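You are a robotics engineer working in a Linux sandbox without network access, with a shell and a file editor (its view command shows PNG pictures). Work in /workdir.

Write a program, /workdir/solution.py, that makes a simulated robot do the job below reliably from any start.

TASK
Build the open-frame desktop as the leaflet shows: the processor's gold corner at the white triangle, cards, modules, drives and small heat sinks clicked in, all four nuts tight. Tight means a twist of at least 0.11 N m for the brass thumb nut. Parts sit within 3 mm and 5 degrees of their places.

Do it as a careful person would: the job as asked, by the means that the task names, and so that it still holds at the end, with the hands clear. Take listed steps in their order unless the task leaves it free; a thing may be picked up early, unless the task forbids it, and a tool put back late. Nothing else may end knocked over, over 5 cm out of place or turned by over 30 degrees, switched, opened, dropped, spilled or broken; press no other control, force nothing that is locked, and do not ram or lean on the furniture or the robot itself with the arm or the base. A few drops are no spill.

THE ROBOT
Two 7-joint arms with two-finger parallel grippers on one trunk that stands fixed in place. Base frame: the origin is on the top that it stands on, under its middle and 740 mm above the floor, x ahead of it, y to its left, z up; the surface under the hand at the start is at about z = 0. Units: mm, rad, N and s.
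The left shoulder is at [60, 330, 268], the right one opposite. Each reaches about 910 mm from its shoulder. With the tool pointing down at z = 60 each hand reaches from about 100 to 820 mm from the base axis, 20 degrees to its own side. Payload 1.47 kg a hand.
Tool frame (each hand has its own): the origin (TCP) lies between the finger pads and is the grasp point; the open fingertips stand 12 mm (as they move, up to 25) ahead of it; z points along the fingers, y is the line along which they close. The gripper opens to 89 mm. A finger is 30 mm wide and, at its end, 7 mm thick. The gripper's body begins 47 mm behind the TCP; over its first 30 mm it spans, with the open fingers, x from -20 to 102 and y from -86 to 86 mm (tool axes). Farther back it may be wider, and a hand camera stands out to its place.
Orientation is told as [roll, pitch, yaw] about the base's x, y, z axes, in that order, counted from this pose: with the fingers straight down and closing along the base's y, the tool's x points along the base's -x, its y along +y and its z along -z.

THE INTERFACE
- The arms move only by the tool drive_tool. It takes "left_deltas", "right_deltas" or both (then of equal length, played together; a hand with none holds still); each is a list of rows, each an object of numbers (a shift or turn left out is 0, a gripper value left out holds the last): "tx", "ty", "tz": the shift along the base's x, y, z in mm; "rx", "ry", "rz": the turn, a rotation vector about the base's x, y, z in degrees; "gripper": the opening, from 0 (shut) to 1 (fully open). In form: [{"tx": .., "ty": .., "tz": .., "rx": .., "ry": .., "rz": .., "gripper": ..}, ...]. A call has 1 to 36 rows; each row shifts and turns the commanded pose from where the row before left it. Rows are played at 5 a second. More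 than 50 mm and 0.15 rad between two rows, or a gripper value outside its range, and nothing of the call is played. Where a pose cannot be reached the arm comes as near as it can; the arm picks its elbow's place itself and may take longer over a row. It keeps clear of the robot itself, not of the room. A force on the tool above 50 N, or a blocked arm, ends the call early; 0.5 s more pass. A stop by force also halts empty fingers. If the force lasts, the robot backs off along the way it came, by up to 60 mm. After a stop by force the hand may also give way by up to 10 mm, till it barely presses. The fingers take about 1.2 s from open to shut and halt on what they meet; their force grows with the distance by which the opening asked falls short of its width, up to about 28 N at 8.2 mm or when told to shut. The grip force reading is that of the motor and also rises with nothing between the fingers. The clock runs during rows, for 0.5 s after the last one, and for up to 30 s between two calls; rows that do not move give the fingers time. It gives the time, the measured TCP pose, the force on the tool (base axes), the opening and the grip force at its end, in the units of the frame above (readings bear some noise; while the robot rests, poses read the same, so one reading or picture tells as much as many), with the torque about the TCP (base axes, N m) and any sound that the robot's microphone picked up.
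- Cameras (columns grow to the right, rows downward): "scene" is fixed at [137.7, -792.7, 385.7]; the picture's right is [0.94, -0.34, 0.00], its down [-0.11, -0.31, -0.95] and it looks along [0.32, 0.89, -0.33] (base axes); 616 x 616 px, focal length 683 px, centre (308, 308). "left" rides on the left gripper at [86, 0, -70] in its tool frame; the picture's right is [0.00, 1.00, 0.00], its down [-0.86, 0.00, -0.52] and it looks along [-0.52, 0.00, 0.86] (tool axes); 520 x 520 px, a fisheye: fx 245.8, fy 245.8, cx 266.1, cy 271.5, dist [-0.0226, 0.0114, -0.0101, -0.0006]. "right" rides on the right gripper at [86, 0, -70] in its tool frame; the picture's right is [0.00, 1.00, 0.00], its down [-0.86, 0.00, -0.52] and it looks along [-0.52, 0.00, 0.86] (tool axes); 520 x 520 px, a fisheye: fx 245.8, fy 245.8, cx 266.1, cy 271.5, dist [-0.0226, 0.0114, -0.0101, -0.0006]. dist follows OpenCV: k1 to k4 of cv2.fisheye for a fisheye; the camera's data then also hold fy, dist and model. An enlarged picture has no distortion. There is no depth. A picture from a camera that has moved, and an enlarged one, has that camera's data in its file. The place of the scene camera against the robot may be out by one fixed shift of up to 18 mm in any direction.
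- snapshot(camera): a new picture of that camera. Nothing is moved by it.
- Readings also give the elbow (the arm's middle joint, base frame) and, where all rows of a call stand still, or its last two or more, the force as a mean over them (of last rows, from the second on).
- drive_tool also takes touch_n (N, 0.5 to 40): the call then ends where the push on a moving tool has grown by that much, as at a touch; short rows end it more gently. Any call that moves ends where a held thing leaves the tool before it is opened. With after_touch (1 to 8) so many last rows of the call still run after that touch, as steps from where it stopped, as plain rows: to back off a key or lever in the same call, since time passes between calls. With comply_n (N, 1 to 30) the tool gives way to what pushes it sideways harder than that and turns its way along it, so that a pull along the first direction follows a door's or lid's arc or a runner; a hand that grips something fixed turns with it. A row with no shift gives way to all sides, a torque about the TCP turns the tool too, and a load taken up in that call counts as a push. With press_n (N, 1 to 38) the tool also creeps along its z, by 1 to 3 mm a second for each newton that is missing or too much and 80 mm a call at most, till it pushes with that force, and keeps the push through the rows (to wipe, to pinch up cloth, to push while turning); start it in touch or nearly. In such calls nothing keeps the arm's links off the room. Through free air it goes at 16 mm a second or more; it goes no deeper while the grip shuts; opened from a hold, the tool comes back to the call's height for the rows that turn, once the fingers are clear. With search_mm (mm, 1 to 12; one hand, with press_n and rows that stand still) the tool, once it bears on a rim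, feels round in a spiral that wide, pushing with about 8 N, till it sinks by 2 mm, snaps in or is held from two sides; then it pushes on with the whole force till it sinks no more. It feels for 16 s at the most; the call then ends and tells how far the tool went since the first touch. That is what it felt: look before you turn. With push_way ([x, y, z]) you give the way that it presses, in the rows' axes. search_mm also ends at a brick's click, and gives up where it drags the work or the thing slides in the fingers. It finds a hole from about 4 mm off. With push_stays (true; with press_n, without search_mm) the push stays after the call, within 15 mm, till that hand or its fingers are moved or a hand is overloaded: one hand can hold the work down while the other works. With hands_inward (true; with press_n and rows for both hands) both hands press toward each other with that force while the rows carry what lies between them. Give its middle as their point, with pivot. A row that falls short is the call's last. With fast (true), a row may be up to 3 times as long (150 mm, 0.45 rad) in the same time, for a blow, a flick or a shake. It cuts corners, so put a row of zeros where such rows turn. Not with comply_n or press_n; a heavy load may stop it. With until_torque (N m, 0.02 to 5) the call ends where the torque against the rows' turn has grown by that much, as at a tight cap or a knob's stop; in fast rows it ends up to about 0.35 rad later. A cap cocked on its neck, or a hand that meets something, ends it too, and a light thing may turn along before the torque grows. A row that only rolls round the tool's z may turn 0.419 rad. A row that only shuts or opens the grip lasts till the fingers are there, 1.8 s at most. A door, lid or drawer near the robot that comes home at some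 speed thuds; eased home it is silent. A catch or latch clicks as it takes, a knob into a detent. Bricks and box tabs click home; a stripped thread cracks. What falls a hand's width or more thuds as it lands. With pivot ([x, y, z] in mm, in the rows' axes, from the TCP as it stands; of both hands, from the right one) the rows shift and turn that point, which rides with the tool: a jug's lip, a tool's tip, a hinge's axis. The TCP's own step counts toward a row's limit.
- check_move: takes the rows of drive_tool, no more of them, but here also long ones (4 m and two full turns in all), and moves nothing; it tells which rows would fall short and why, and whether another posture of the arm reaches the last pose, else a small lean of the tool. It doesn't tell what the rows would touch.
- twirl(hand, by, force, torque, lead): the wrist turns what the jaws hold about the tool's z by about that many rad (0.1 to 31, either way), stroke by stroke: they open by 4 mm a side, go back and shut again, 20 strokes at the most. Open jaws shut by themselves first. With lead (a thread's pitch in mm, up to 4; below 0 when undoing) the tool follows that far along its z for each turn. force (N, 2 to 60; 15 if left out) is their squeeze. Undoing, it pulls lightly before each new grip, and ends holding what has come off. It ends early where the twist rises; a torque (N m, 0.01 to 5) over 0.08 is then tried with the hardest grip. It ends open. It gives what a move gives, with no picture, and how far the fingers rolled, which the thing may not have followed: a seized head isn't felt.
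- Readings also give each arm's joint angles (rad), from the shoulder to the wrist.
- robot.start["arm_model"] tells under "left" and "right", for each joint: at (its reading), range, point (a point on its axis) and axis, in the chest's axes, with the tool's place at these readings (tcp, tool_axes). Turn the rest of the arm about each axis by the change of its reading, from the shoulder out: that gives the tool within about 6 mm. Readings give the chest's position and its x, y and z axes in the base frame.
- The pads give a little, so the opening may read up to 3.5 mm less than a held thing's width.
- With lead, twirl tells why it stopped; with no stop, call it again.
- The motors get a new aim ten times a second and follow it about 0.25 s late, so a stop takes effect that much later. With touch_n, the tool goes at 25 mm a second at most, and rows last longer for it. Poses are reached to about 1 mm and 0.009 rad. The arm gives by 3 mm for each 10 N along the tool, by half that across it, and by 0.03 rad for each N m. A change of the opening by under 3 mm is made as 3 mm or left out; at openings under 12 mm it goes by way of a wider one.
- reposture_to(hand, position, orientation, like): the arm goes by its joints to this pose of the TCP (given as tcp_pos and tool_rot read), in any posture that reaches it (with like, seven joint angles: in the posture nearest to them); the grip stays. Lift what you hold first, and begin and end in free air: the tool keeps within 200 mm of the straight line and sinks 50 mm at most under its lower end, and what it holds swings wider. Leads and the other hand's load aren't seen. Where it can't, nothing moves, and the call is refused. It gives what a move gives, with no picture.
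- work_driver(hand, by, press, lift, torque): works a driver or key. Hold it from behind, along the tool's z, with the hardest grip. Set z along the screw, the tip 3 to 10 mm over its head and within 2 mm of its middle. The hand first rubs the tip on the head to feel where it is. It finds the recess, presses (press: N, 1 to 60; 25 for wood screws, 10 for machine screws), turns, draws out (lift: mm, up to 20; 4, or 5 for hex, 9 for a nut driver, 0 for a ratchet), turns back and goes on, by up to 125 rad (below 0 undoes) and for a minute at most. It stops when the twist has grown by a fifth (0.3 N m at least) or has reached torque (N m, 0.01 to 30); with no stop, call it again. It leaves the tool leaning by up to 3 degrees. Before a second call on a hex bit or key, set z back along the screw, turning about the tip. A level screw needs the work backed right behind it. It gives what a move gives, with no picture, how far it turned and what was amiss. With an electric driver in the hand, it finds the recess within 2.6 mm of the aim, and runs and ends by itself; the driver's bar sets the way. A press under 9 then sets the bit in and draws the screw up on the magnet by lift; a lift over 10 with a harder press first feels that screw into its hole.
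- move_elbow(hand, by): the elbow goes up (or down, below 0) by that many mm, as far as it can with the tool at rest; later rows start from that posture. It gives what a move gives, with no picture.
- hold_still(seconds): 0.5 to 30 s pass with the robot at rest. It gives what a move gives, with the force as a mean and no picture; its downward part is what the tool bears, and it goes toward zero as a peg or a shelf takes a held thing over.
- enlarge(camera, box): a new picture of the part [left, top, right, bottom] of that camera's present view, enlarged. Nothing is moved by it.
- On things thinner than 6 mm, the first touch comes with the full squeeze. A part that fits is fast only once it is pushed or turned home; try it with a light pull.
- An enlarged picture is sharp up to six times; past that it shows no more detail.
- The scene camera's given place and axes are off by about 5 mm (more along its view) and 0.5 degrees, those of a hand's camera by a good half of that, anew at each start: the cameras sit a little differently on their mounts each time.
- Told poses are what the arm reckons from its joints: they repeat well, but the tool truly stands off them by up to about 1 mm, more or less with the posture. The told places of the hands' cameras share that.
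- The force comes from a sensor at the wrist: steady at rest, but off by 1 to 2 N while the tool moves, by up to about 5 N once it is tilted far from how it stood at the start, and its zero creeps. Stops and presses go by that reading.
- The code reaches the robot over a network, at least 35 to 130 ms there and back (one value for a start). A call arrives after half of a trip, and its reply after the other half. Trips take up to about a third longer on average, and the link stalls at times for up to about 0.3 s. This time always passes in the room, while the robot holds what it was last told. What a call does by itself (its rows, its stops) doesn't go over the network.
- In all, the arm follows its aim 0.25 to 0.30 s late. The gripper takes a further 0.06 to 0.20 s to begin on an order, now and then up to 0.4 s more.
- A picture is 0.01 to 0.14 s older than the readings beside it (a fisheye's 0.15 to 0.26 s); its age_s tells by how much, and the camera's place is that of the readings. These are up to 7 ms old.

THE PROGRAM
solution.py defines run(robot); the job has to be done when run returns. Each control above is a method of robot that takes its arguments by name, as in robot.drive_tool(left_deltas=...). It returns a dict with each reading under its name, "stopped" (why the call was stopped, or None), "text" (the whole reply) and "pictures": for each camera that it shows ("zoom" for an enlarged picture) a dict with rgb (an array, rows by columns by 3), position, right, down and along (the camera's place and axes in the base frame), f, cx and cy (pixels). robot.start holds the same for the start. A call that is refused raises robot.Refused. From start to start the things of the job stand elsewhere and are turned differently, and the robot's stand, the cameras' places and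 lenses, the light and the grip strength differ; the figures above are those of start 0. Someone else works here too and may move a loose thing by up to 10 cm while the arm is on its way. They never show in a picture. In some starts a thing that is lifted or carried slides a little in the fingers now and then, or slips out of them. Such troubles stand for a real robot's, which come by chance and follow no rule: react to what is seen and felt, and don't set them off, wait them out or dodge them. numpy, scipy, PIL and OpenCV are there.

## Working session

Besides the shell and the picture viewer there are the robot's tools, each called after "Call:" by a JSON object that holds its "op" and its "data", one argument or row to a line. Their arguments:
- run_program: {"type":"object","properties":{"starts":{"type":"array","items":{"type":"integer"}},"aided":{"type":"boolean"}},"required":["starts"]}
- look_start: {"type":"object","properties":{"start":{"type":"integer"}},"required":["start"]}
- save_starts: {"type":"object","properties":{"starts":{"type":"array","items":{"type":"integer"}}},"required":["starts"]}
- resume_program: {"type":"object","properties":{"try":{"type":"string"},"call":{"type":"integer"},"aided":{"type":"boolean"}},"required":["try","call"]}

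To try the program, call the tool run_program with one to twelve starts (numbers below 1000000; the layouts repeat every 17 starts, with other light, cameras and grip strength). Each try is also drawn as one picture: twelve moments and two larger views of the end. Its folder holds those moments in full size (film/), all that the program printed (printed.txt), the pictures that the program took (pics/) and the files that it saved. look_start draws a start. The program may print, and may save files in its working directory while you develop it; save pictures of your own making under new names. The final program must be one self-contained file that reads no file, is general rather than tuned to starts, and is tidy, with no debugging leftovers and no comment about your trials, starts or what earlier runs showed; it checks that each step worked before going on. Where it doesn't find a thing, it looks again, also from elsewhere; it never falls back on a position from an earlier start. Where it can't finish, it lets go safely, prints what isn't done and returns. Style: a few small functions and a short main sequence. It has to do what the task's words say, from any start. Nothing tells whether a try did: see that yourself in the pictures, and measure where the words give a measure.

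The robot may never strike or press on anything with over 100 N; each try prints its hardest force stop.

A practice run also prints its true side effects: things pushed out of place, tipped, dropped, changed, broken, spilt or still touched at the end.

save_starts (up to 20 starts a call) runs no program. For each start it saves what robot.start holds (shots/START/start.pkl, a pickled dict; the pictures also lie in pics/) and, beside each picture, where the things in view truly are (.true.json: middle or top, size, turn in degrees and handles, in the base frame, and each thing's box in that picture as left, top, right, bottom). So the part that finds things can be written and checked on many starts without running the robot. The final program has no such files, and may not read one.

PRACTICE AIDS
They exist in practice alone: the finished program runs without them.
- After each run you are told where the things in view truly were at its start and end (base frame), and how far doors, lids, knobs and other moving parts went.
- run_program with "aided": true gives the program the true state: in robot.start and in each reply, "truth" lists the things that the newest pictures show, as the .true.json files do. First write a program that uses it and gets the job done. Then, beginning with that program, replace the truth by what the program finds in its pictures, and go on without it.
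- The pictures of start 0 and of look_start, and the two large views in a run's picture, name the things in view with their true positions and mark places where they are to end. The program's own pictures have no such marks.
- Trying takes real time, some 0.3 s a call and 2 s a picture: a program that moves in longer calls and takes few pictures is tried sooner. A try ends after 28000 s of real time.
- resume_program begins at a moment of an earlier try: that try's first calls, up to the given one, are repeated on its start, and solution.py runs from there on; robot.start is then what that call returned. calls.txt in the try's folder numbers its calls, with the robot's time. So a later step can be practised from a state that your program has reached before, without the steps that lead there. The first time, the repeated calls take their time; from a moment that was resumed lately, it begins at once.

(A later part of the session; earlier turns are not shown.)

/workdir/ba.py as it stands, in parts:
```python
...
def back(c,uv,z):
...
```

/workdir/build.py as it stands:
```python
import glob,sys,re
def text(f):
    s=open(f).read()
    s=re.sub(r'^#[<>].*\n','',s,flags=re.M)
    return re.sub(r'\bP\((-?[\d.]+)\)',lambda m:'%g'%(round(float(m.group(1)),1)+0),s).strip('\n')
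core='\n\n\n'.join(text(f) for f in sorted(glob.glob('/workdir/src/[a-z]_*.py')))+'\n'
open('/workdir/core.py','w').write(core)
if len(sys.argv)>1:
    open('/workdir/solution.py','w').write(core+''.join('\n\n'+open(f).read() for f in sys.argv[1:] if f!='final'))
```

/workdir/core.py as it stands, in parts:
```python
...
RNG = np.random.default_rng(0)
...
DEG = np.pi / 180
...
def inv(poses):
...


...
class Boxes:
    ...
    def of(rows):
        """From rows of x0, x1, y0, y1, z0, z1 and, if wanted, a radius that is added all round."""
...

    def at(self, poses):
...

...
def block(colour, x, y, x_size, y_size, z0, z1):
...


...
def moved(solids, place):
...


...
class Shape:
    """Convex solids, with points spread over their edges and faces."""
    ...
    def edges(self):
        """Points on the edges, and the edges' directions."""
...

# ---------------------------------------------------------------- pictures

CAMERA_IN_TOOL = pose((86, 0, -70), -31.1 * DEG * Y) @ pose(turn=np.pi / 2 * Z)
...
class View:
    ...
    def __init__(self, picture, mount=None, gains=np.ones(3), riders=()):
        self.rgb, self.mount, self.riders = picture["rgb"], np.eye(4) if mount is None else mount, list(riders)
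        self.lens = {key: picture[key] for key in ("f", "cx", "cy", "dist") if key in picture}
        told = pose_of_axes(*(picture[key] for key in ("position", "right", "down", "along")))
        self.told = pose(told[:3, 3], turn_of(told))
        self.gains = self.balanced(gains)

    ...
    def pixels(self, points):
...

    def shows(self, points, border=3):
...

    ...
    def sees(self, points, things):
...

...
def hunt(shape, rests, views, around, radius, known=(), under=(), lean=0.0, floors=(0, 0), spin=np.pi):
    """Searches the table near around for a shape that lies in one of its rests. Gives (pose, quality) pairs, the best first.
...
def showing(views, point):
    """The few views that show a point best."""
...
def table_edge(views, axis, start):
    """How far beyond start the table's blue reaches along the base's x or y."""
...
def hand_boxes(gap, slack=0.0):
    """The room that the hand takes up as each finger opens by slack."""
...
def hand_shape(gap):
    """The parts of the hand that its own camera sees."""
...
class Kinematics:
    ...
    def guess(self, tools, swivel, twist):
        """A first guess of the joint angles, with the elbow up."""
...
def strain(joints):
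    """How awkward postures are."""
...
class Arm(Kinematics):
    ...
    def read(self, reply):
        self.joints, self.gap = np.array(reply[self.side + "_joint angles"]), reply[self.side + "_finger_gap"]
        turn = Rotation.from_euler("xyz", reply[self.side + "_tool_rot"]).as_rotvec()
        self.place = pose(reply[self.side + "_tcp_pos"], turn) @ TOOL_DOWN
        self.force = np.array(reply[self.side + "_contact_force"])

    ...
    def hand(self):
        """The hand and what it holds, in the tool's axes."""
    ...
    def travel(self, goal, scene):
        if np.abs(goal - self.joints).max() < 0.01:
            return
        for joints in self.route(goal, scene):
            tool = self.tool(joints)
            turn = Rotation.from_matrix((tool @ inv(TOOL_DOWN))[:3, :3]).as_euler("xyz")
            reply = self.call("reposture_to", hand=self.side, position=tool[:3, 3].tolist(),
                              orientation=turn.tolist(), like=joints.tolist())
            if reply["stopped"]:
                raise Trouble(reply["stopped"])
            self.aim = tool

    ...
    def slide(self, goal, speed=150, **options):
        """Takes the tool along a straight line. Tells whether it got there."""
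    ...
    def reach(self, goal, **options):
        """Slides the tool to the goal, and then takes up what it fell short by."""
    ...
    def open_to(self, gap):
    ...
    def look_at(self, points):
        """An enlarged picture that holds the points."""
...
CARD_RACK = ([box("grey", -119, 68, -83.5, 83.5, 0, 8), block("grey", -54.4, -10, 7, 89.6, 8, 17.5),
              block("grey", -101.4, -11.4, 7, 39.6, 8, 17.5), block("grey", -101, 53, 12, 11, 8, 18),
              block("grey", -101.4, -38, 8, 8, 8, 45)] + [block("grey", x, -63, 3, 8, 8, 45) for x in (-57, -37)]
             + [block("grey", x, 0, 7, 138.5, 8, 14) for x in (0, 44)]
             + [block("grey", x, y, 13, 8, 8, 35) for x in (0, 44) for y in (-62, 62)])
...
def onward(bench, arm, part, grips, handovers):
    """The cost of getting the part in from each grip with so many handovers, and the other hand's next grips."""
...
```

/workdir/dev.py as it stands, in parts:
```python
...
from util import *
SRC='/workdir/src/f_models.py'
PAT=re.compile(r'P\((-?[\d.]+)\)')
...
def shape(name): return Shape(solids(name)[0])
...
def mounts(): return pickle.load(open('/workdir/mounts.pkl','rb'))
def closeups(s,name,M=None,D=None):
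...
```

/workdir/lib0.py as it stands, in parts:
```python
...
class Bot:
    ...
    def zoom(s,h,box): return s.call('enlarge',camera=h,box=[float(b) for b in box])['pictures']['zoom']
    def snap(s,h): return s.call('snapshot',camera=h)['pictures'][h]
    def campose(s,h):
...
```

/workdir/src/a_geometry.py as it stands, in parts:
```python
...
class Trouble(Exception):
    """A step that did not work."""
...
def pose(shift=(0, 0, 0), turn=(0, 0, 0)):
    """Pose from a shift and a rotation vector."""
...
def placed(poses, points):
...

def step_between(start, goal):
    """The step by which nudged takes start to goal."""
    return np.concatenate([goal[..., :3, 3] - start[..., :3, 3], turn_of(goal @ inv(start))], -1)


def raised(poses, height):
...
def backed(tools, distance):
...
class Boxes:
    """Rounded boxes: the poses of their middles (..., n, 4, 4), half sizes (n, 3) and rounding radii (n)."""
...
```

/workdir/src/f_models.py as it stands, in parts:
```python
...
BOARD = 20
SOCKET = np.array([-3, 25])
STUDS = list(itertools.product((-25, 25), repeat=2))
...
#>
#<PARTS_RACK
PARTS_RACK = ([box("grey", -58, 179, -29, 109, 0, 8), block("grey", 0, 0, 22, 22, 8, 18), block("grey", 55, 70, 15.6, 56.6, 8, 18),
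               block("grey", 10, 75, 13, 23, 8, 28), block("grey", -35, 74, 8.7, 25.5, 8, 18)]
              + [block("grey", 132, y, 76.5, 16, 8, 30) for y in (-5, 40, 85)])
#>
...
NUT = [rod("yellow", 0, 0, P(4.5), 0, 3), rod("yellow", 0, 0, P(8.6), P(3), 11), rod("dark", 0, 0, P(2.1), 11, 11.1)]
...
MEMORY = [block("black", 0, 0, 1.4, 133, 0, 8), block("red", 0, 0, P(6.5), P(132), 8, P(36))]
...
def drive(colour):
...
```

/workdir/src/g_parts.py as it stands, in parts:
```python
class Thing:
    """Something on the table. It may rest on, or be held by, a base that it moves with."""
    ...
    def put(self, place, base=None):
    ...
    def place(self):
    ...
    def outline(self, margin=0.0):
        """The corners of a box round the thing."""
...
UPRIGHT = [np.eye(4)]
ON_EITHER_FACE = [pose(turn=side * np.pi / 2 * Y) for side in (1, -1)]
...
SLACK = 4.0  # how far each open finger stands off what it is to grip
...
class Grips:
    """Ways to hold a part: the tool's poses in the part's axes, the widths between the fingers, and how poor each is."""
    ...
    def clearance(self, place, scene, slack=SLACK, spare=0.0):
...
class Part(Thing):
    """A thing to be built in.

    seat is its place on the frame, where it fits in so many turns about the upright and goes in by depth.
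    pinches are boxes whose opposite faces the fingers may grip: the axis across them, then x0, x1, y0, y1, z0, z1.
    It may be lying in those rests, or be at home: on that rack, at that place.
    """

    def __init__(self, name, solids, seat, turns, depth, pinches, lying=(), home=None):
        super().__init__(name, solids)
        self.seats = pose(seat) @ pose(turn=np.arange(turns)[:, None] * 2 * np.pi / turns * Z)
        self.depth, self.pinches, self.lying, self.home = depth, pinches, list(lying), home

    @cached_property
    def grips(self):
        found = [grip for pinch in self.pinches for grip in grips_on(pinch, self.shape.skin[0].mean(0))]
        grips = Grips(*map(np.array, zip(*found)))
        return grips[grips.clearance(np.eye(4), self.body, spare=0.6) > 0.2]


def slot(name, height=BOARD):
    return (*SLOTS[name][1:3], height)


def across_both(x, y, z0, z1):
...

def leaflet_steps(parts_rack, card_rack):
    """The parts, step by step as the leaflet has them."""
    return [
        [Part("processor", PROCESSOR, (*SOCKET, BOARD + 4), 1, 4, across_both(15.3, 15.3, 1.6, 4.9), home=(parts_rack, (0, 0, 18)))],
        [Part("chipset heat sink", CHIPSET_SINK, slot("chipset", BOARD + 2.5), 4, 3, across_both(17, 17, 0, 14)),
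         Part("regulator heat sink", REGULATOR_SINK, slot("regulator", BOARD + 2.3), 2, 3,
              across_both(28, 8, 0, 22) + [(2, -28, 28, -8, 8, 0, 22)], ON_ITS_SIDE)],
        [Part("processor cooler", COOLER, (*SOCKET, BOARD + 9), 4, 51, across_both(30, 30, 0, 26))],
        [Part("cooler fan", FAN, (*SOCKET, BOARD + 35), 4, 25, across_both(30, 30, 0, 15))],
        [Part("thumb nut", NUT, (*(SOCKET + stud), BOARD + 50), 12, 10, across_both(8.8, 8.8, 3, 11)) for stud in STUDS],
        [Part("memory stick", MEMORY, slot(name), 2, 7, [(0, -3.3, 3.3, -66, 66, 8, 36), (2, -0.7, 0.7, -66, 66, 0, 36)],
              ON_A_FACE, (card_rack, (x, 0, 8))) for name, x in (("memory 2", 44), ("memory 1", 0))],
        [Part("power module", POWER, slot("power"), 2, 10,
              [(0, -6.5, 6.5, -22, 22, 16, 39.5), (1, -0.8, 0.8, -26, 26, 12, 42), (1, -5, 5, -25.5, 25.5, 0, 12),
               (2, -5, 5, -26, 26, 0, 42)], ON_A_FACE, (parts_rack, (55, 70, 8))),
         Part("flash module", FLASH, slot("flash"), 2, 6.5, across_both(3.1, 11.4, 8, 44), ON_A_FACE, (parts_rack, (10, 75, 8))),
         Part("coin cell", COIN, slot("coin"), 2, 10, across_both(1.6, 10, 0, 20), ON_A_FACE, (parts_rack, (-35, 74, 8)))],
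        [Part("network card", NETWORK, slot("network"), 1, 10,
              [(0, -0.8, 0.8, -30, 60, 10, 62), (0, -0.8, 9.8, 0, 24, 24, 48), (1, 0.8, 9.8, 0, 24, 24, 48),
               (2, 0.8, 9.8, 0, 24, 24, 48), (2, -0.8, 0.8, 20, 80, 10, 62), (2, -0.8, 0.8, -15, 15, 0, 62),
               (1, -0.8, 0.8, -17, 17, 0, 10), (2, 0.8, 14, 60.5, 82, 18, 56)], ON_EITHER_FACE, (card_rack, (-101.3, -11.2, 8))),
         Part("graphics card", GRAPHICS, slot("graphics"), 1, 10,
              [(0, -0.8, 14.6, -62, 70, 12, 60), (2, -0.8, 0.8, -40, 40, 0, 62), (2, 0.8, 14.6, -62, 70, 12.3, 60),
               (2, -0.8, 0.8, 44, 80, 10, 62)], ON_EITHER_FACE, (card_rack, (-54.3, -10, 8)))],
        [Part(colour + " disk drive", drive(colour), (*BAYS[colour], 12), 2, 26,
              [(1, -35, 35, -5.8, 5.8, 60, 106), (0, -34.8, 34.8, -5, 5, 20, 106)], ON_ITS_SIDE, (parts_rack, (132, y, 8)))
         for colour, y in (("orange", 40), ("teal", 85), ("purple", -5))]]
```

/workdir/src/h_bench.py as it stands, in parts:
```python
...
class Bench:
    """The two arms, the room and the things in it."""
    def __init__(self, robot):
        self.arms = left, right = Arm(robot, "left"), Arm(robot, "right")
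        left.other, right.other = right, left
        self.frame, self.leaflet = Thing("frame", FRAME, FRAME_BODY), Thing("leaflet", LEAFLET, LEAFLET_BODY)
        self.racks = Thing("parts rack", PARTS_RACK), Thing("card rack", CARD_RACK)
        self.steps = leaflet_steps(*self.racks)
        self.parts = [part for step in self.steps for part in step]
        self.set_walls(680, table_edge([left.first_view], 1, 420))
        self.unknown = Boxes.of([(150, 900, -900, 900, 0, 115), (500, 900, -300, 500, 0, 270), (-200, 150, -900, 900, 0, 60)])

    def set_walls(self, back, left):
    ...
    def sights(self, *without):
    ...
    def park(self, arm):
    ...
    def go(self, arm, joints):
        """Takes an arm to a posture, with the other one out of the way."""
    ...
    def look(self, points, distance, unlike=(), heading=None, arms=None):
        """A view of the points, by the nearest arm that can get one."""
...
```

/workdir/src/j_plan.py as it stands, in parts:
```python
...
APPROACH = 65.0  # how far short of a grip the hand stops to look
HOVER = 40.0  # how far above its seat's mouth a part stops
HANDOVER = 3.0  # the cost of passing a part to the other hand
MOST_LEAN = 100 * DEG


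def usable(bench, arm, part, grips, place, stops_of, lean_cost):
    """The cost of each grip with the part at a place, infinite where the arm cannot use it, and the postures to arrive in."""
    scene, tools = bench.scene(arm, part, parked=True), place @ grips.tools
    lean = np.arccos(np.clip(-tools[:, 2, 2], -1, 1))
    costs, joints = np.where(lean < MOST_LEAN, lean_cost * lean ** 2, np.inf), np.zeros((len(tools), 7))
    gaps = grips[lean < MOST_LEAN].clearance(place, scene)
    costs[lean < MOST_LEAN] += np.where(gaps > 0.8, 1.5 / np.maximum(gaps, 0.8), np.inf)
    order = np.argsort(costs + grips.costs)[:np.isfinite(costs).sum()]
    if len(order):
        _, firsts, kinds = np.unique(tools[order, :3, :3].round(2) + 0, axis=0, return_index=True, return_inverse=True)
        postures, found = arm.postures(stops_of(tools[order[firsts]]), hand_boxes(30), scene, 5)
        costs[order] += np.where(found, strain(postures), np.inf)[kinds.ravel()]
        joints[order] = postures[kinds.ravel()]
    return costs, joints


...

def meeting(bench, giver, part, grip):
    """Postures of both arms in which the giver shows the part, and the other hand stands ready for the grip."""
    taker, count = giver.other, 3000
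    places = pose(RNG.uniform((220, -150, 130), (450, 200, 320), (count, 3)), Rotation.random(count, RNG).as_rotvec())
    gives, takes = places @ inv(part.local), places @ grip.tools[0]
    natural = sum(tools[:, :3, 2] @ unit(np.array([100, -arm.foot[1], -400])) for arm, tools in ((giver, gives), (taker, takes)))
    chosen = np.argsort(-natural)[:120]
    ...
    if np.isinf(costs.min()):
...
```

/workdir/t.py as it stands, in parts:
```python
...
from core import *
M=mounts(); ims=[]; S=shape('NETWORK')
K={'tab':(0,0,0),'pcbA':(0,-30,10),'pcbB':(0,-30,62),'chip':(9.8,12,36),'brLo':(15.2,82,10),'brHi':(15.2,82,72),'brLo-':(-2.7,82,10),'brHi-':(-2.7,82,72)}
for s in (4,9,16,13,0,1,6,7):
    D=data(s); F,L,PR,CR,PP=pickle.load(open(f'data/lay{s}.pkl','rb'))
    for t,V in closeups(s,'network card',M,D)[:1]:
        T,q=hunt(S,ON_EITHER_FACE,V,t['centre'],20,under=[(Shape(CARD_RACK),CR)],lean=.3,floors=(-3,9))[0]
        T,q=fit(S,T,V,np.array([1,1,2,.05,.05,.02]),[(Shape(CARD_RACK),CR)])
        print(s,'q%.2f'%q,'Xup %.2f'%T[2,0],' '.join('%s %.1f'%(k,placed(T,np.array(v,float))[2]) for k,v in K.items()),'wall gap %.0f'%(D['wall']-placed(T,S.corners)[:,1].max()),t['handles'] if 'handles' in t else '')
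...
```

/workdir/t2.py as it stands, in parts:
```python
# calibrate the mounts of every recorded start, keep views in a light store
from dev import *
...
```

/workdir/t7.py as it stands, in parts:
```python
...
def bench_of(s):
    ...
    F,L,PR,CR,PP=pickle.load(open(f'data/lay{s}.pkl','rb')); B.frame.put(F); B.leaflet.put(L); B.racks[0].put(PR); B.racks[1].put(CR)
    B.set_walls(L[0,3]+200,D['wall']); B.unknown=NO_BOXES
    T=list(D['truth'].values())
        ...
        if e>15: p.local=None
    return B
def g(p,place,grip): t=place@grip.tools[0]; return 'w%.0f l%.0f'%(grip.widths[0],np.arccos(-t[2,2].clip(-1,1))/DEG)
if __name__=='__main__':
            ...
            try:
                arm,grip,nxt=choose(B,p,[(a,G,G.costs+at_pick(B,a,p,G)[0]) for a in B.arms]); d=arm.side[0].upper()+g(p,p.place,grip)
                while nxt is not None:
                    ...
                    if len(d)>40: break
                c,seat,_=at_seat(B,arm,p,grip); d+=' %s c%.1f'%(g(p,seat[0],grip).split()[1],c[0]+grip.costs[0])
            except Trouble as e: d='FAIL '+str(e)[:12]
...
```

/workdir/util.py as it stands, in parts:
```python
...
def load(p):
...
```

View /workdir/v/a.png

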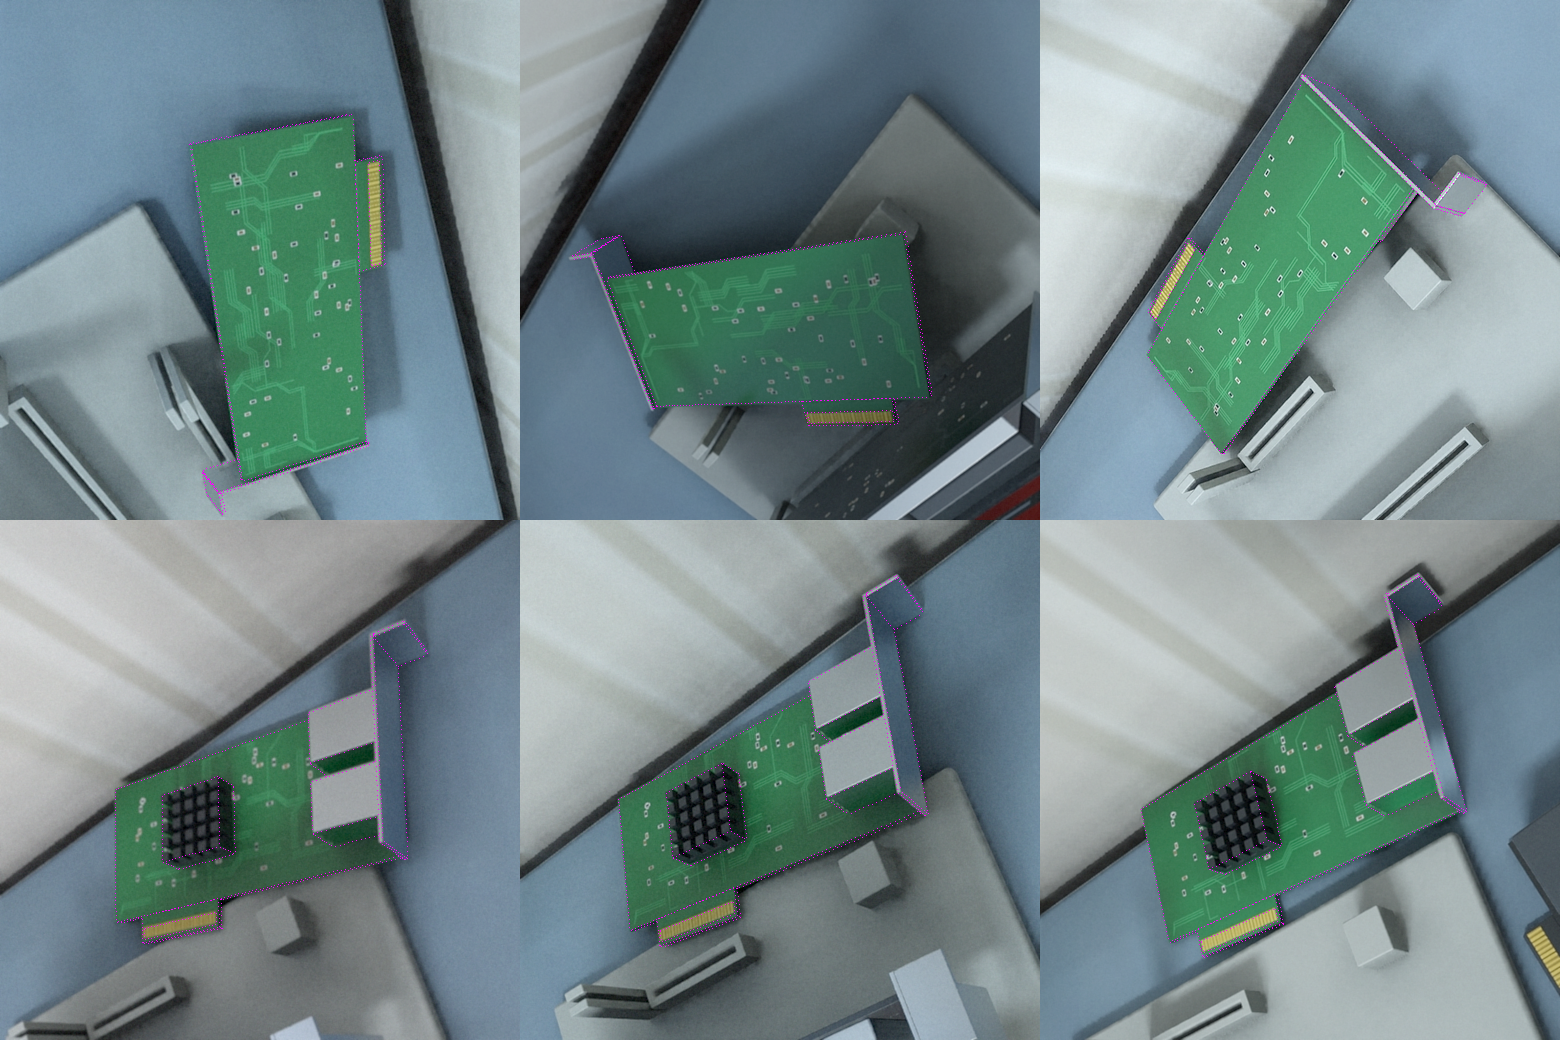

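```bash
cd /workdir; export OMP_NUM_THREADS=1 OPENBLAS_NUM_THREADS=1
python3 - <<'E'
p='src/j_plan.py'; t=open(p).read()
a=t.index('def usable'); b=t.index('def meeting')
t=t[:a]+'''def kinds_of(tools, costs):
    """The usable grips from the cheapest on, the cheapest one of each way of turning the hand, and each grip's way."""
    order = np.argsort(costs)[:np.isfinite(costs).sum()]
    _, firsts, kinds = np.unique(tools[order, :3, :3].round(2) + 0, axis=0, return_index=True, return_inverse=True)
    return order, order[firsts], kinds.ravel()


def usable(bench, arm, part, grips, place, stops_of, most_lean):
    """The cost of each grip with the part at a place, infinite where the arm cannot use it, and the postures to arrive in."""
    scene, tools = bench.scene(arm, part, parked=True), place @ grips.tools
    lean = np.arccos(np.clip(-tools[:, 2, 2], -1, 1))
    upright, gaps, joints = (lean < most_lean) & np.isfinite(grips.costs), np.zeros(len(tools)), np.zeros((len(tools), 7))
    gaps[upright] = grips[upright].clearance(place, scene)
    costs = np.where(gaps > 0.8, grips.costs + 1.5 / np.maximum(gaps, 0.8) + 3 * (lean / most_lean) ** 1.5, np.inf)
    order, firsts, kinds = kinds_of(tools, costs)
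    if len(order):
        postures, found = arm.postures(stops_of(tools[firsts]), hand_boxes(30), scene, 5)
        costs[order] += np.where(found, strain(postures), np.inf)[kinds]
        joints[order] = postures[kinds]
    return Grips(grips.tools, grips.widths, costs), joints


def at_pick(bench, arm, part, grips):
    return usable(bench, arm, part, grips, part.place, lambda tools: [backed(tools, APPROACH), tools, raised(tools, LIFT)], 80 * DEG)


def at_seat(bench, arm, part, grips):
    """The cost of setting the part in with each grip, the best of its seats for that, and the postures to arrive in."""
    options = [usable(bench, arm, part, grips, bench.frame.place @ seat,
                      lambda tools: [raised(tools, part.depth + HOVER), tools, backed(tools, APPROACH)], part.most_lean)
               for seat in part.seats]
    costs, joints = np.array([option.costs for option, _ in options]), np.array([joints for _, joints in options])
    best, off_centre = costs.argmin(0), np.linalg.norm(placed(grips.tools, 15 * Z)[:, :2], axis=1)
    return costs.min(0) + off_centre / 30, part.seats[best], joints[best, np.arange(len(best))]


def handed_on(part, grips):
    """The part's grips with the cost of taking it over from one of the given grips, and from which."""
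    firsts = kinds_of(grips.tools, grips.costs)[1]
    givers = firsts[np.argsort(grips.costs[firsts] + RNG.random(len(firsts)))[:30]]
    costs = np.full((len(givers), len(part.grips.costs)), np.inf)
    for row, giver in zip(costs, givers):
        apart = part.grips.tools[:, :3, 2] @ grips.tools[giver, :3, 2] < 0.3
        gaps = part.grips[apart].clearance(np.eye(4), hand_boxes(grips.widths[giver], SLACK).at(grips.tools[giver]))
        row[apart] = np.where(gaps > 2, grips.costs[giver] + HANDOVER + 4 / np.maximum(gaps, 2), np.inf)
    return Grips(part.grips.tools, part.grips.widths, part.grips.costs + costs.min(0)), givers[costs.argmin(0)]


def choose(bench, part, options):
    """From pairs of an arm and its possible grips: the best arm, and the grips by which the part goes from hand to hand."""
    best, least = None, np.inf
    stages = [(arm, [grips], []) for arm, grips in options]
    for first, layers, links in stages:
        if np.isfinite(layers[-1].costs).any():
            costs = at_seat(bench, first.other if len(links) % 2 else first, part, layers[-1])[0]
            if costs.min() < least:
                chain = [np.argmin(costs + 0.1 * RNG.random(len(costs)))]
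                for link in links[::-1]:
                    chain.insert(0, link[chain[0]])
                best, least = (first, [layer[[k]] for layer, k in zip(layers, chain)]), costs.min()
            if len(links) < 2 and layers[-1].costs.min() + HANDOVER + 2 < least:
                takers, link = handed_on(part, layers[-1])
                stages.append((first, layers + [takers], links + [link]))
    if best is None:
        raise Trouble(f"no grip gets the {part.name} into its place")
    return best


'''+t[b:]
t=t.replace('MOST_LEAN = 100 * DEG\n','').replace('HOVER = 40.0','LIFT = 60.0\nHOVER = 40.0')
open(p,'w').write(t)
p='src/g_parts.py'; t=open(p).read()
t=t.replace('''    It may be lying in those rests, or be at home: on that rack, at that place.
    """
''','''    It may be lying in those rests, or be at home: on that rack, at that place.
    """
    most_lean = 50 * DEG  # of the hand that sets it in
''')
t=t.replace('across_both(1.6, 10, 0, 20)','[(0, -1.6, 1.6, -7, 7, 3, 17)]')
t=t.replace('(2, 0.8, 14, 60.5, 82, 18, 56)]','(2, 0.8, 14, 60.5, 82, 18, 56), (1, 0.8, 14, 60.5, 83, 18, 56)]\n              + BRACKET_PINCHES')
t=t.replace('(2, -0.8, 0.8, 44, 80, 10, 62)], ON','(2, -0.8, 0.8, 44, 80, 10, 62)] + BRACKET_PINCHES, ON')
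t=t.replace('def leaflet_steps','BRACKET_PINCHES = [(1, -2.7, 15.2, 82, 92.5, 62, 72), (2, -2.7, 15.2, 76, 83, 10, 72)]\n\n\ndef leaflet_steps')
open(p,'w').write(t)
t=open('t7.py').read()
a=t.index("                arm,grip,nxt=choose"); b=t.index("                c,seat,_=")
t=t[:a]+'''                arm,ch=choose(B,p,[(a,at_pick(B,a,p,G)[0]) for a in B.arms]); grip=ch[0]; d=arm.side[0].upper()+g(p,p.place,grip)+' c%.1f'%grip.costs[0]
                while len(ch)>1:
                    arm.held=p; p.base=arm; p.local=inv(grip.tools[0]); meeting(B,arm,p,ch[1]); arm.held=None; arm=arm.other; arm.held=p; p.base=arm; p.local=inv(ch[1].tools[0])
                    ch[1].costs[:]=0; arm,ch=choose(B,p,[(arm,ch[1])]); grip=ch[0]; d+='>'+arm.side[0].upper()+'w%.0f'%grip.widths[0]
                    if len(d)>40: break
'''+t[b:].replace('c[0]+grip.costs[0]','c[0]')
t=t.replace("D['wall'])","D['wall']+6)").replace("    return B\n",'''    M=mounts()
    for p in B.parts:
        if 'card' in p.name:
            for t,V in closeups(s,p.name,M,D)[:1]:
                p.put(max(hunt(p.shape,ON_EITHER_FACE,V,t['centre'],20,under=[(Shape(CARD_RACK),CR)],lean=.3,floors=(-1,9))[:1]+hunt(p.shape,UPRIGHT,V,t['centre'],20,under=[(Shape(CARD_RACK),CR)],lean=.2,floors=(0,9))[:1],key=lambda f:f[1])[0])
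    return B
''')
open('t7.py','w').write(t)
E
python3 build.py
timeout 570 python3 t7.py card,reg 0 1 2 3 4 5 6 7 8 > o1.txt 2>&1 & timeout 570 python3 t7.py card,reg 9 10 11 12 13 14 15 16 > o2.txt 2>&1; wait; cat o1.txt o2.txt | grep -v '^{' 
```

```text
0 reg[Lw22 l0 c0.9>Rw56 l0 c0.6 3s] net[Lw22 l8 c1.8>Rw11 l0 c1.0 2s] gra[Lw15 l0 c0.9 l0 c1.7 1s]
1 reg[Lw22 l0 c1.0>Rw56 l0 c0.5 2s] net[Lw22 l15 c1.9>Rw52>Lw2 l0 c1.1 3s] gra[Lw48 l1 c1.2>Rw15>Lw15 l0 c0.8 3s]
2 reg[Rw22 l0 c1.0>Lw56 l0 c0.6 2s] net[Lw11 l1 c1.2 l0 c2.1 0s] gra[Lw10 l4 c2.4>Rw15 l0 c0.8 2s]
3 reg[Lw22 l0 c0.9>Rw56 l0 c0.6 3s] net[Lw22 l13 c1.6>Rw11 l0 c1.0 1s] gra[Lw15 l2 c0.9 l0 c1.7 0s]
4 net[Lw62 l26 c4.5>Rw11 l0 c1.0 1s] gra[Lw48 l1 c1.2>Rw15 l0 c1.5 1s]
5 net[Lw24 l1 c2.0 l0 c3.5 0s] gra[Lw15 l1 c0.9 l0 c1.7 0s]
6 reg[Rw22 l0 c1.1>Lw56 l0 c0.6 3s] net[Lw22 l9 c2.1>Rw24 l15 c2.0 1s] gra[Lw62 l17 c1.6>Rw15 l0 c1.3 1s]
7 reg[Rw56 l15 c1.4 l15 c2.6 1s] net[Lw22 l41 c4.7 l45 c10.7 1s] gra[Lw48 l17 c2.2>Rw15 l0 c1.0 1s]
8 net[Lw24 l62 c5.5 l30 c8.6 1s] gra[Lw15 l4 c0.9 l0 c1.7 0s]
9 reg[Rw22 l0 c1.1>Lw56 l0 c0.6 3s] net[FAIL no grip gets 1s] gra[Lw15 l1 c0.9 l0 c1.7 1s]
10 reg[Rw56 l0 c1.0 l0 c1.6 1s] net[Lw2 l15 c2.0 l15 c3.5 0s] gra[Lw15 l2 c0.9 l0 c2.1 0s]
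11 net[Lw24 l15 c1.7>Rw52>Lw2 l0 c0.5 4s] gra[Lw15 l1 c1.0 l0 c1.7 0s]
12 net[Lw24 l1 c1.2>Rw2 l0 c0.9 1s] gra[Lw10 l31 c2.8 l30 c7.6 1s]
13 reg[Rw22 l30 c2.7>Lw56 l0 c0.6 2s] net[Lw22 l10 c1.8>Rw11 l0 c1.1 1s] gra[Lw15 l3 c0.9 l0 c2.0 0s]
14 reg[Rw22 l0 c1.0>Lw56 l0 c0.6 2s] net[Lw24 l18 c2.5>Rw2 l0 c1.1 1s] gra[Lw15 l1 c0.9 l0 c1.7 0s]
15 reg[Lw22 l0 c0.8>Rw56 l0 c0.6 4s] net[Lw11 l10 c1.6 l0 c2.5 0s] gra[Lw10 l3 c2.3>Rw15 l0 c0.8 1s]
16 reg[Rw22 l0 c1.5>Lw56 l0 c0.6 3s] net[Lw10 l52 c5.4 l30 c10.4 1s] gra[Lw48 l1 c1.1>Rw15 l0 c1.8 1s]
```

```bash
cd /workdir; export OMP_NUM_THREADS=1 OPENBLAS_NUM_THREADS=1
python3 - <<'E'
p='src/f_models.py'; t=open(p).read()
t=t.replace('#<PARTS_RACK\n','''#<PARTS_RACK
DRIVE_HOLDERS = {"orange": (132, 40, 8), "teal": (132, 85, 8), "purple": (132, -5, 8)}
MEMORY_HOLDERS = {"memory 2": (44, 0, 8), "memory 1": (0, 0, 8)}
''')
t=t.replace('[block("grey", 132, y, 76.5, 16, 8, 30) for y in (-5, 40, 85)]','[block("grey", x, y, 76.5, 16, 8, 30) for x, y, _ in DRIVE_HOLDERS.values()]')
open(p,'w').write(t)
p='src/g_parts.py'; t=open(p).read()
t=t.replace('(card_rack, (x, 0, 8))) for name, x in (("memory 2", 44), ("memory 1", 0))]','(card_rack, holder)) for name, holder in MEMORY_HOLDERS.items()]')
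t=t.replace('''(parts_rack, (132, y, 8)))
         for colour, y in (("orange", 40), ("teal", 85), ("purple", -5))]]''','''(parts_rack, holder))
         for colour, holder in DRIVE_HOLDERS.items()]]''')
t=t.replace('''[Part("thumb nut", NUT, (*(SOCKET + stud), BOARD + 50), 12, 10, across_both(8.8, 8.8, 3, 11)) for stud in STUDS]''','''[Nut("thumb nut", NUT, (*(SOCKET + stud), BOARD + 50), 12, 10, across_both(8.8, 8.8, 3, 11)) for stud in STUDS]''')
t=t.replace('''def slot(name''','''class Nut(Part):
    most_lean = 5 * DEG


class Rack(Thing):
    """A rack, which is known by the coloured parts that stand in it."""

    def __init__(self, name, solids, stock):
        super().__init__(name, solids)
        stock = [solid for solids, holder in stock for solid in moved(solids, pose(holder))]
        self.stock, self.stocked = Shape(stock), Shape(solids + stock)


def slot(name''')
open(p,'w').write(t)
p='src/h_bench.py'; t=open(p).read()
t=t.replace('''Thing("parts rack", PARTS_RACK), Thing("card rack", CARD_RACK)''','''(Rack("parts rack", PARTS_RACK, [(drive(colour), holder) for colour, holder in DRIVE_HOLDERS.items()]),
                      Rack("card rack", CARD_RACK, [(MEMORY, holder) for holder in MEMORY_HOLDERS.values()]))''')
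t=t.replace("table_edge([left.first_view], 1, 420))","table_edge([left.first_view], 1, 420) - 8)")
open(p,'w').write(t)
E
cat > src/i_find.py <<'E'
# ---------------------------------------------------------------- finding things

WHOLE_TABLE = np.array([330, 100]), 520
SURE = 0.2  # the quality of a fit from which on a thing counts as seen


def ring(middle, radius):
    angles = np.arange(8) * np.pi / 4
    return middle + radius * np.c_[np.cos(angles), np.sin(angles), 0 * angles]


def best_of(finds):
    return max(finds, key=lambda found: found[1])


def sweep(bench):
    """Views of the whole table."""
    views = []
    for y, x in itertools.product(np.linspace(bench.left - 110, -330, 5), (130, 320, 510)):
        with contextlib.suppress(Trouble):
            views.append(bench.look(ring((x, y, 0), 175), 400))
    return views


def views_round(bench, points, distance, count):
    """Views of the points from different sides."""
    views = []
    for _ in range(count):
        views.append(bench.look(points, distance, views))
    return views


def search(bench, thing, views, around, radius):
    """The most likely place of a thing near around, and its quality."""
    walls = [(bench.walls, np.eye(4))]
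    if isinstance(thing, Rack):
        known, middle = bench.sights(thing, *bench.parts) + walls, thing.stock.middle
        return best_of(fit(thing.stocked, place @ pose(middle, turn * Z) @ pose(-middle), showing(views, placed(place, middle)),
                           np.array([3, 3, 0.3, 0.003, 0.003, 0.04]), known, finest=0.35) for turn in (0, np.pi)
                       for place, _ in hunt(thing.stock, UPRIGHT, views, around, radius + 60, known, floors=(8, 8))[:3])
    if not isinstance(thing, Part):
        known, spin = [(bench.frame.shape, bench.frame.place)] if thing is bench.leaflet else [], 0.25 if thing is bench.leaflet else np.pi
        return best_of(hunt(thing.shape, UPRIGHT, views, around, radius, known, spin=spin)[0] for _ in range(2))
    known, under = bench.sights(thing, *bench.racks) + walls, [(rack.shape, rack.place) for rack in bench.racks]
    if thing.home is None:
        return hunt(thing.shape, UPRIGHT + thing.lying, views, around, radius, known, under)[0]
    home, finds = thing.home[0].place @ pose(thing.home[1]), []
    if np.linalg.norm(placed(home, thing.shape.middle)[:2] - around[:2]) < 1.5 * radius:
        finds.append(fit(thing.shape, home, showing(views, home[:3, 3]), np.array([1.2, 1.2, 0.4, 0.04, 0.04, 0.02]), known + under))
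    if not finds or finds[0][1] < 0.45:
        finds += hunt(thing.shape, UPRIGHT, views, around, radius, known, under, 0.15, (home[2, 3] - 1, home[2, 3] + 1))[:1] if radius < 300 else []
        finds += hunt(thing.shape, thing.lying or UPRIGHT, views, around, radius, known, under, 0.3, (0, 9))[:1]
    return best_of(finds)


def locate(bench, thing):
    """Finds a thing from close by: where it was last seen, else round there, else anywhere on the table."""
    for widening in range(4):
        if widening == 1:
            thing.put(search(bench, thing, views_round(bench, ring(thing.middle, 170), 400, 2), thing.middle, 150)[0])
        elif widening:
            thing.put(search(bench, thing, sweep(bench), *WHOLE_TABLE)[0])
        with contextlib.suppress(Trouble):
            views = views_round(bench, thing.outline(14), max(260, 190 + thing.shape.radius), 2)
            place, quality = search(bench, thing, views, thing.middle, 20)
            if quality > SURE:
                thing.put(place)
                return views
    raise Trouble(f"the {thing.name} was not found")


def calibrate(bench, arm):
    """Finds how the arm's camera sits on its mount, from views of the frame with the hand turned four ways."""
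    frame = bench.frame
    middle = placed(frame.place, np.array([-45.0, 0, BOARD]))
    bearing = np.arctan2(*(middle - arm.foot)[1::-1])
    views = []
    for heading in (50, 135, 225, 310):
        with contextlib.suppress(Trouble):
            views.append(bench.look(ring(middle, 135), 280, heading=bearing + heading * DEG, arms=[arm]))
    if len(views) < 2:
        return 0.0
    place, quality = fit(frame.shape, frame.place, views, np.array([5, 5, 0.5, 0.002, 0.002, 0.02]),
                         mount_spread=np.array([3, 3, 3, 0.005, 0.005, 0.005]))
    if quality > SURE:
        frame.put(place)
    else:
        arm.mount[:] = np.eye(4)
    return quality


def survey(bench):
    """Calibrates the cameras, and finds the walls and every thing."""
    views = [arm.first_view for arm in bench.arms]
    bench.frame.put(search(bench, bench.frame, views, np.array([330, 130]), 200)[0])
    for arm in bench.arms:
        if calibrate(bench, arm) < SURE:
            locate(bench, bench.frame)
            calibrate(bench, arm)
    leaflet = search(bench, bench.leaflet, views, np.array([620, 100]), 200)
    bench.leaflet.put(leaflet[0])
    bench.unknown = bench.unknown[[0, 2]]
    views = sweep(bench)
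    bench.leaflet.put(best_of([leaflet, search(bench, bench.leaflet, views, bench.leaflet.middle, 120)])[0])
    bench.set_walls(table_edge(views, 0, bench.leaflet.place[0, 3] + 120), table_edge(views, 1, bench.left - 40) + 6)
    for rack in bench.racks:
        rack.put(search(bench, rack, views, *WHOLE_TABLE)[0])
        views += locate(bench, rack)
    for part in sorted(bench.parts, key=lambda part: (part.home is None, -part.shape.radius)):
        part.put(search(bench, part, views, *WHOLE_TABLE)[0])
    bench.unknown = Boxes.of([(195, 400, -40, 200, 0, 60)]).at(bench.racks[0].place)
E
cat > src/k_work.py <<'E'
# ---------------------------------------------------------------- handling parts

def take(bench, arm, part, grip, joints):
    """Closes the hand on a part that lies ready or that the other hand shows."""
    width = grip.widths[0]
    arm.open_to(width + 2 * SLACK)
    arm.travel(joints, bench.scene(arm))
    others = bench.sights(part) + [(hand_shape(round(arm.other.gap)), arm.other.place)]
    place, quality = fit(part.shape, part.place, [arm.look_at(part.outline(8))], np.array([1.5, 1.5, 0.8, 0.015, 0.015, 0.03]), others)
    if quality < SURE / 2:
        raise Trouble(f"the {part.name} is no longer where it was")
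    part.put(place, part.base)
    tool = place @ grip.tools[0]
    arrived = arm.reach(backed(tool, 12 + part.shape.radius / 4), speed=80) and arm.reach(tool, touch_n=5)
    if arrived or np.linalg.norm(step_between(arm.place, tool)[:3]) < 1.5:
        arm.open_to(0)
        if -4 < arm.gap - width < 2:
            arm.held = part
            part.put(arm.place @ inv(grip.tools[0]), arm)
            return
    gap = arm.gap
    withdraw(arm, width)
    raise Trouble(f"the fingers missed the {part.name}: {gap} {width} {arrived}")


def withdraw(arm, width):
    """Opens the hand and takes it back."""
    arm.held = None
    arm.open_to(width + 2 * SLACK)
    arm.slide(backed(arm.place, APPROACH), speed=100)


def check_hold(bench, arm):
    """Measures how the part sits in the hand."""
    part = arm.held
    view = arm.look_at(part.outline(4))
    place, quality = fit(part.shape, part.place, [view], np.array([1.5, 0.7, 1.5, 0.012, 0.05, 0.012]), bench.sights(part), arm.place)
    if quality < SURE / 2:
        raise Trouble(f"the {part.name} has slipped")
    part.put(place, arm)


def check_frame(bench, arm, seat):
    """Measures where the frame stands, by the camera that is to guide the part."""
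    frame = bench.frame
    below = (arm.place @ CAMERA_IN_TOOL)[:3, 3] * [1, 1, 0] + BOARD * Z
    view = arm.look_at(ring(0.7 * (frame.place @ seat)[:3, 3] + 0.3 * below, 75))
    place, quality = fit(frame.shape, frame.place, [view], np.array([1.5, 1.5, 0.8, 0.003, 0.003, 0.006]), bench.sights(frame))
    if quality < SURE / 2:
        raise Trouble("the frame is no longer where it was")
    frame.put(place)


def pick(bench, part):
    arm, (grip, *_) = choose(bench, part, [(arm, at_pick(bench, arm, part, part.grips)[0]) for arm in bench.arms])
    usable_grip, joints = at_pick(bench, arm, part, grip)
    if np.isinf(usable_grip.costs[0]):
        raise Trouble(f"the {part.name} is out of reach")
    bench.park(arm.other)
    take(bench, arm, part, grip, joints[0])
    arm.slide(raised(arm.place, 15), speed=25)
    arm.slide(raised(arm.aim, LIFT - 15), speed=80)
    return arm


def held_grip(arm):
    return Grips(inv(arm.held.local)[None], np.array([max(arm.gap, 0) + 1]), np.zeros(1))


def hand_over(bench, giver, grip):
    part = giver.held
    give_joints, take_joints = meeting(bench, giver, part, grip)
    bench.go(giver, give_joints)
    check_hold(bench, giver)
    take(bench, giver.other, part, grip, take_joints)
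    withdraw(giver, giver.gap)
    return giver.other


def fetch(bench, part):
    """Picks the part up, and passes it from hand to hand till it is held so that it can go in."""
    arm = pick(bench, part)
    for _ in range(4):
        check_hold(bench, arm)
        _, (_, *onward) = choose(bench, part, [(arm, held_grip(arm))])
        if not onward:
            return arm
        arm = hand_over(bench, arm, onward[0])
    raise Trouble(f"the {part.name} keeps changing hands")


def offer(bench, arm):
    """Brings the held part just above its seat, and gives that seat."""
    part = arm.held
    _, (seat,), (joints,) = at_seat(bench, arm, part, held_grip(arm))
    bench.go(arm, joints)
    for height in (6, 2.5):
        check_hold(bench, arm)
        check_frame(bench, arm, seat)
        arm.reach(raised(bench.frame.place @ seat, part.depth + height) @ inv(part.local), touch_n=4)
    return seat
E
cat > devlog.py <<'E'
"""logging wrappers used only while developing"""
import pickle,time,sys,os,functools,numpy as np,cv2
sys.path.insert(0,'/workdir')
LOG=open('dev.txt','w'); N=[0]; T0=time.time(); TRUTH={}; ROBOT=[None]; FITS=[]
def log(*a): print(*a,file=LOG,flush=True)
def r(x,n=1): return (np.round(np.asarray(x,float),n)+0).tolist()
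class Spy:
    def __init__(s,robot): s._r=robot; s.start=robot.start; s.Refused=robot.Refused; s.last=None
    def __getattr__(s,name):
        f=getattr(s._r,name)
        def g(**k):
            N[0]+=1
            try: rep=f(**k)
            except s.Refused as e: log(N[0],name,'REFUSED',e); raise
            for t in rep.get('truth') or []: TRUTH.setdefault(t['name'],[]).append((N[0],t))
            if name not in('enlarge','snapshot'):
                s.last=rep; opts={a:b for a,b in k.items() if not a.endswith('_deltas') and a not in('like','position','orientation')}
                side=k.get('hand') or ('left' if 'left_deltas' in k else 'right' if 'right_deltas' in k else None)
                rows=k.get(str(side)+'_deltas'); d=''
                if rows: d='%dx'%len(rows)+str({a:round(b*(1 if a=='gripper' else len(rows)),2) for a,b in rows[0].items() if abs(b)>.004 or a=='gripper'})
                extra={a:b for a,b in rep.items() if b and not a.startswith(('left_','right_','chest')) and a not in('text','pictures','time','truth')}
                if side: log(' ',N[0],'t%.0f'%rep['time'],name[:5],side[0],d.replace("'",''),str(opts).replace("'",''),'->',r(rep[side+'_tcp_pos']),'F',r(rep[side+'_contact_force']),'g',rep[side+'_finger_gap'],extra or '')
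                if name=='twirl' or 'search_mm' in k: log('     TEXT',' | '.join(l for l in rep['text'].split('\n') if not l.startswith(('left_','right_','chest','time')))[:600])
            return rep
        return g
def install(G):
    fit0=G['fit']; depth=[0]
    def wrap(name,show=None):
        f=G[name]
        @functools.wraps(f)
        def g(*a,**k):
            t0=time.time(); depth[0]+=1
            try: out=f(*a,**k)
            except G['Trouble'] as e: log(name,'TROUBLE',e); raise
            finally: depth[0]-=1
            if show: log(name,show(a,k,out),'(%.1fs)'%(time.time()-t0))
            return out
        G[name]=g
    def near(name,p):
        c=[t['centre'] for n,t in TRUTH.get(name,TRUTH.get('brass '+name,[]))[-12:]]
        return r(min((p-np.array(x) for x in c),key=np.linalg.norm)) if c else ''
    wrap('search',lambda a,k,o:'%s r%d q%.2f at %s up %s err %s'%(a[1].name,a[4],o[1],r(G['placed'](o[0],a[1].shape.middle)),r(o[0][2,:3],2),near(a[1].name,G['placed'](o[0],a[1].shape.middle))))
    wrap('calibrate',lambda a,k,o:'%s q%.2f %s'%(a[1].side,o,r(G['step_between'](np.eye(4),a[1].mount)*[1,1,1,1e3,1e3,1e3])))
    wrap('choose',lambda a,k,o:'%s %s %s'%(a[1].name,o[0].side,[(r(g.widths[0]),r(g.tools[0,:3,3],0),r(g.tools[0,:3,2],2),r(g.costs[0])) for g in o[1]]))
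    for n in('locate','meeting','take','offer'): wrap(n)
    def fit(shape,guess,views,spread,others=(),axes=np.eye(4),**k):
        out=fit0(shape,guess,views,spread,others,axes,**k); who=sys._getframe(1).f_code.co_name
        if who in('take','check_hold','check_frame','check_seat','standing'):
            c=G['pose'](shape.middle); d=G['step_between'](guess@c,out[0]@c); R=axes[:3,:3]
            log('  fit',who,'#%d'%N[0],'q%.2f'%out[1],'d',r(d[:3]@R,2),r(d[3:]@R*57.3),'f%d'%views[0].lens['f'])
            FITS.append((N[0],who)); os.makedirs('ov',exist_ok=True); v=views[0]
            im=(255*(v.rgb/255)**.7).astype(np.uint8); p=G['placed'](out[0],shape.edges[0]); p=p[v.sees(p,[(shape,out[0])]+list(others))]
            u=np.rint(v.pixels(p)).astype(int); im[u[:,1],u[:,0]]=(255,0,255); cv2.imwrite('ov/%04d_%s.jpg'%(N[0],who),im[:,:,::-1])
            pickle.dump(dict(solids=shape.solids,guess=guess,out=out,spread=spread,axes=axes,others=[(s.solids,p) for s,p in others],
                views=[dict(jpg=cv2.imencode('.png',v.rgb)[1],lens=v.lens,told=v.told,mount=v.mount.copy(),gains=v.gains,riders=[(s.solids,p) for s,p in v.riders]) for v in views]),open('ov/%04d_%s.pkl'%(N[0],who),'wb'))
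        return out
    G['fit']=fit
def save_state(b,tag):
    things=[b.frame,b.leaflet,*b.racks,*b.parts]; bases=things+list(b.arms)
    pickle.dump(dict(n=N[0],walls=(b.back,b.left),unknown=(b.unknown.poses,b.unknown.half,b.unknown.radius),arms=[(a.mount,a.gains,a.aim,a.first_view.lens) for a in b.arms],
      things=[(t.name,t.local,bases.index(t.base) if t.base else None,getattr(t,'done',False)) for t in things]),open('state_%s.pkl'%tag,'wb')); log('STATE',tag,'call',N[0],'real %.0f'%(time.time()-T0))
def load_state(G,b,path):
    s=pickle.load(open(path,'rb')); things=[b.frame,b.leaflet,*b.racks,*b.parts]; bases=things+list(b.arms); N[0]=s['n']
    b.set_walls(*s['walls']); b.unknown=G['Boxes'](*s['unknown'])
    for a,(m,g,aim,_) in zip(b.arms,s['arms']): a.mount[:]=m; a.gains=g; a.aim=aim
    for t,(n,l,k,done) in zip(things,s['things']): t.local=l; t.base=None if k is None else bases[k]; t.done=done
E
cat > exp.py <<'E'
import sys; sys.path.insert(0,'/workdir')
import devlog, traceback
from devlog import log, r
def run(robot):
    devlog.install(globals()); robot=devlog.Spy(robot)
    bench=Bench(robot); survey(bench); devlog.save_state(bench,'survey'); log('walls',bench.back,bench.left)
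    for k,part in enumerate(bench.parts[:5]):
        log('=====',part.name); devlog.save_state(bench,k)
        try:
            locate(bench,part); arm=fetch(bench,part); seat=offer(bench,arm); S=bench.frame.place@seat
            def h(tag): log('HEIGHT',tag,r(step_between(S,part.place)[:3],2))
            arm.slide(raised(S,-4)@inv(part.local),touch_n=3); h('touch')
            for f in (4,10,20,30):
                arm.drive([{'tz':0}]*5,press_n=f,push_way=[0,0,-1]); h(f)
                if f==4 and part.place[2,3]-S[2,3]>max(2.5,part.depth-4): arm.drive([{'tz':0}]*5,press_n=10,push_way=[0,0,-1],search_mm=3); h('search')
            check_hold(bench,arm); h('seen'); part.put(part.place,bench.frame); withdraw(arm,arm.gap)
            place,q=standing(bench,arm,part); log('STANDING',r(step_between(S,place)*[1,1,1,57,57,57]))
        except Trouble as e:
            log('FAILED',e); break
    devlog.save_state(bench,'end')
def standing(bench,arm,part):
    return fit(part.shape,part.place,[arm.look_at(part.outline(10))],np.array([1,1,2,.02,.02,.02]),bench.sights(part))
E
python3 build.py exp.py; python3 -c "import solution"; rm -f dev.txt
```

```text
(no output)
```

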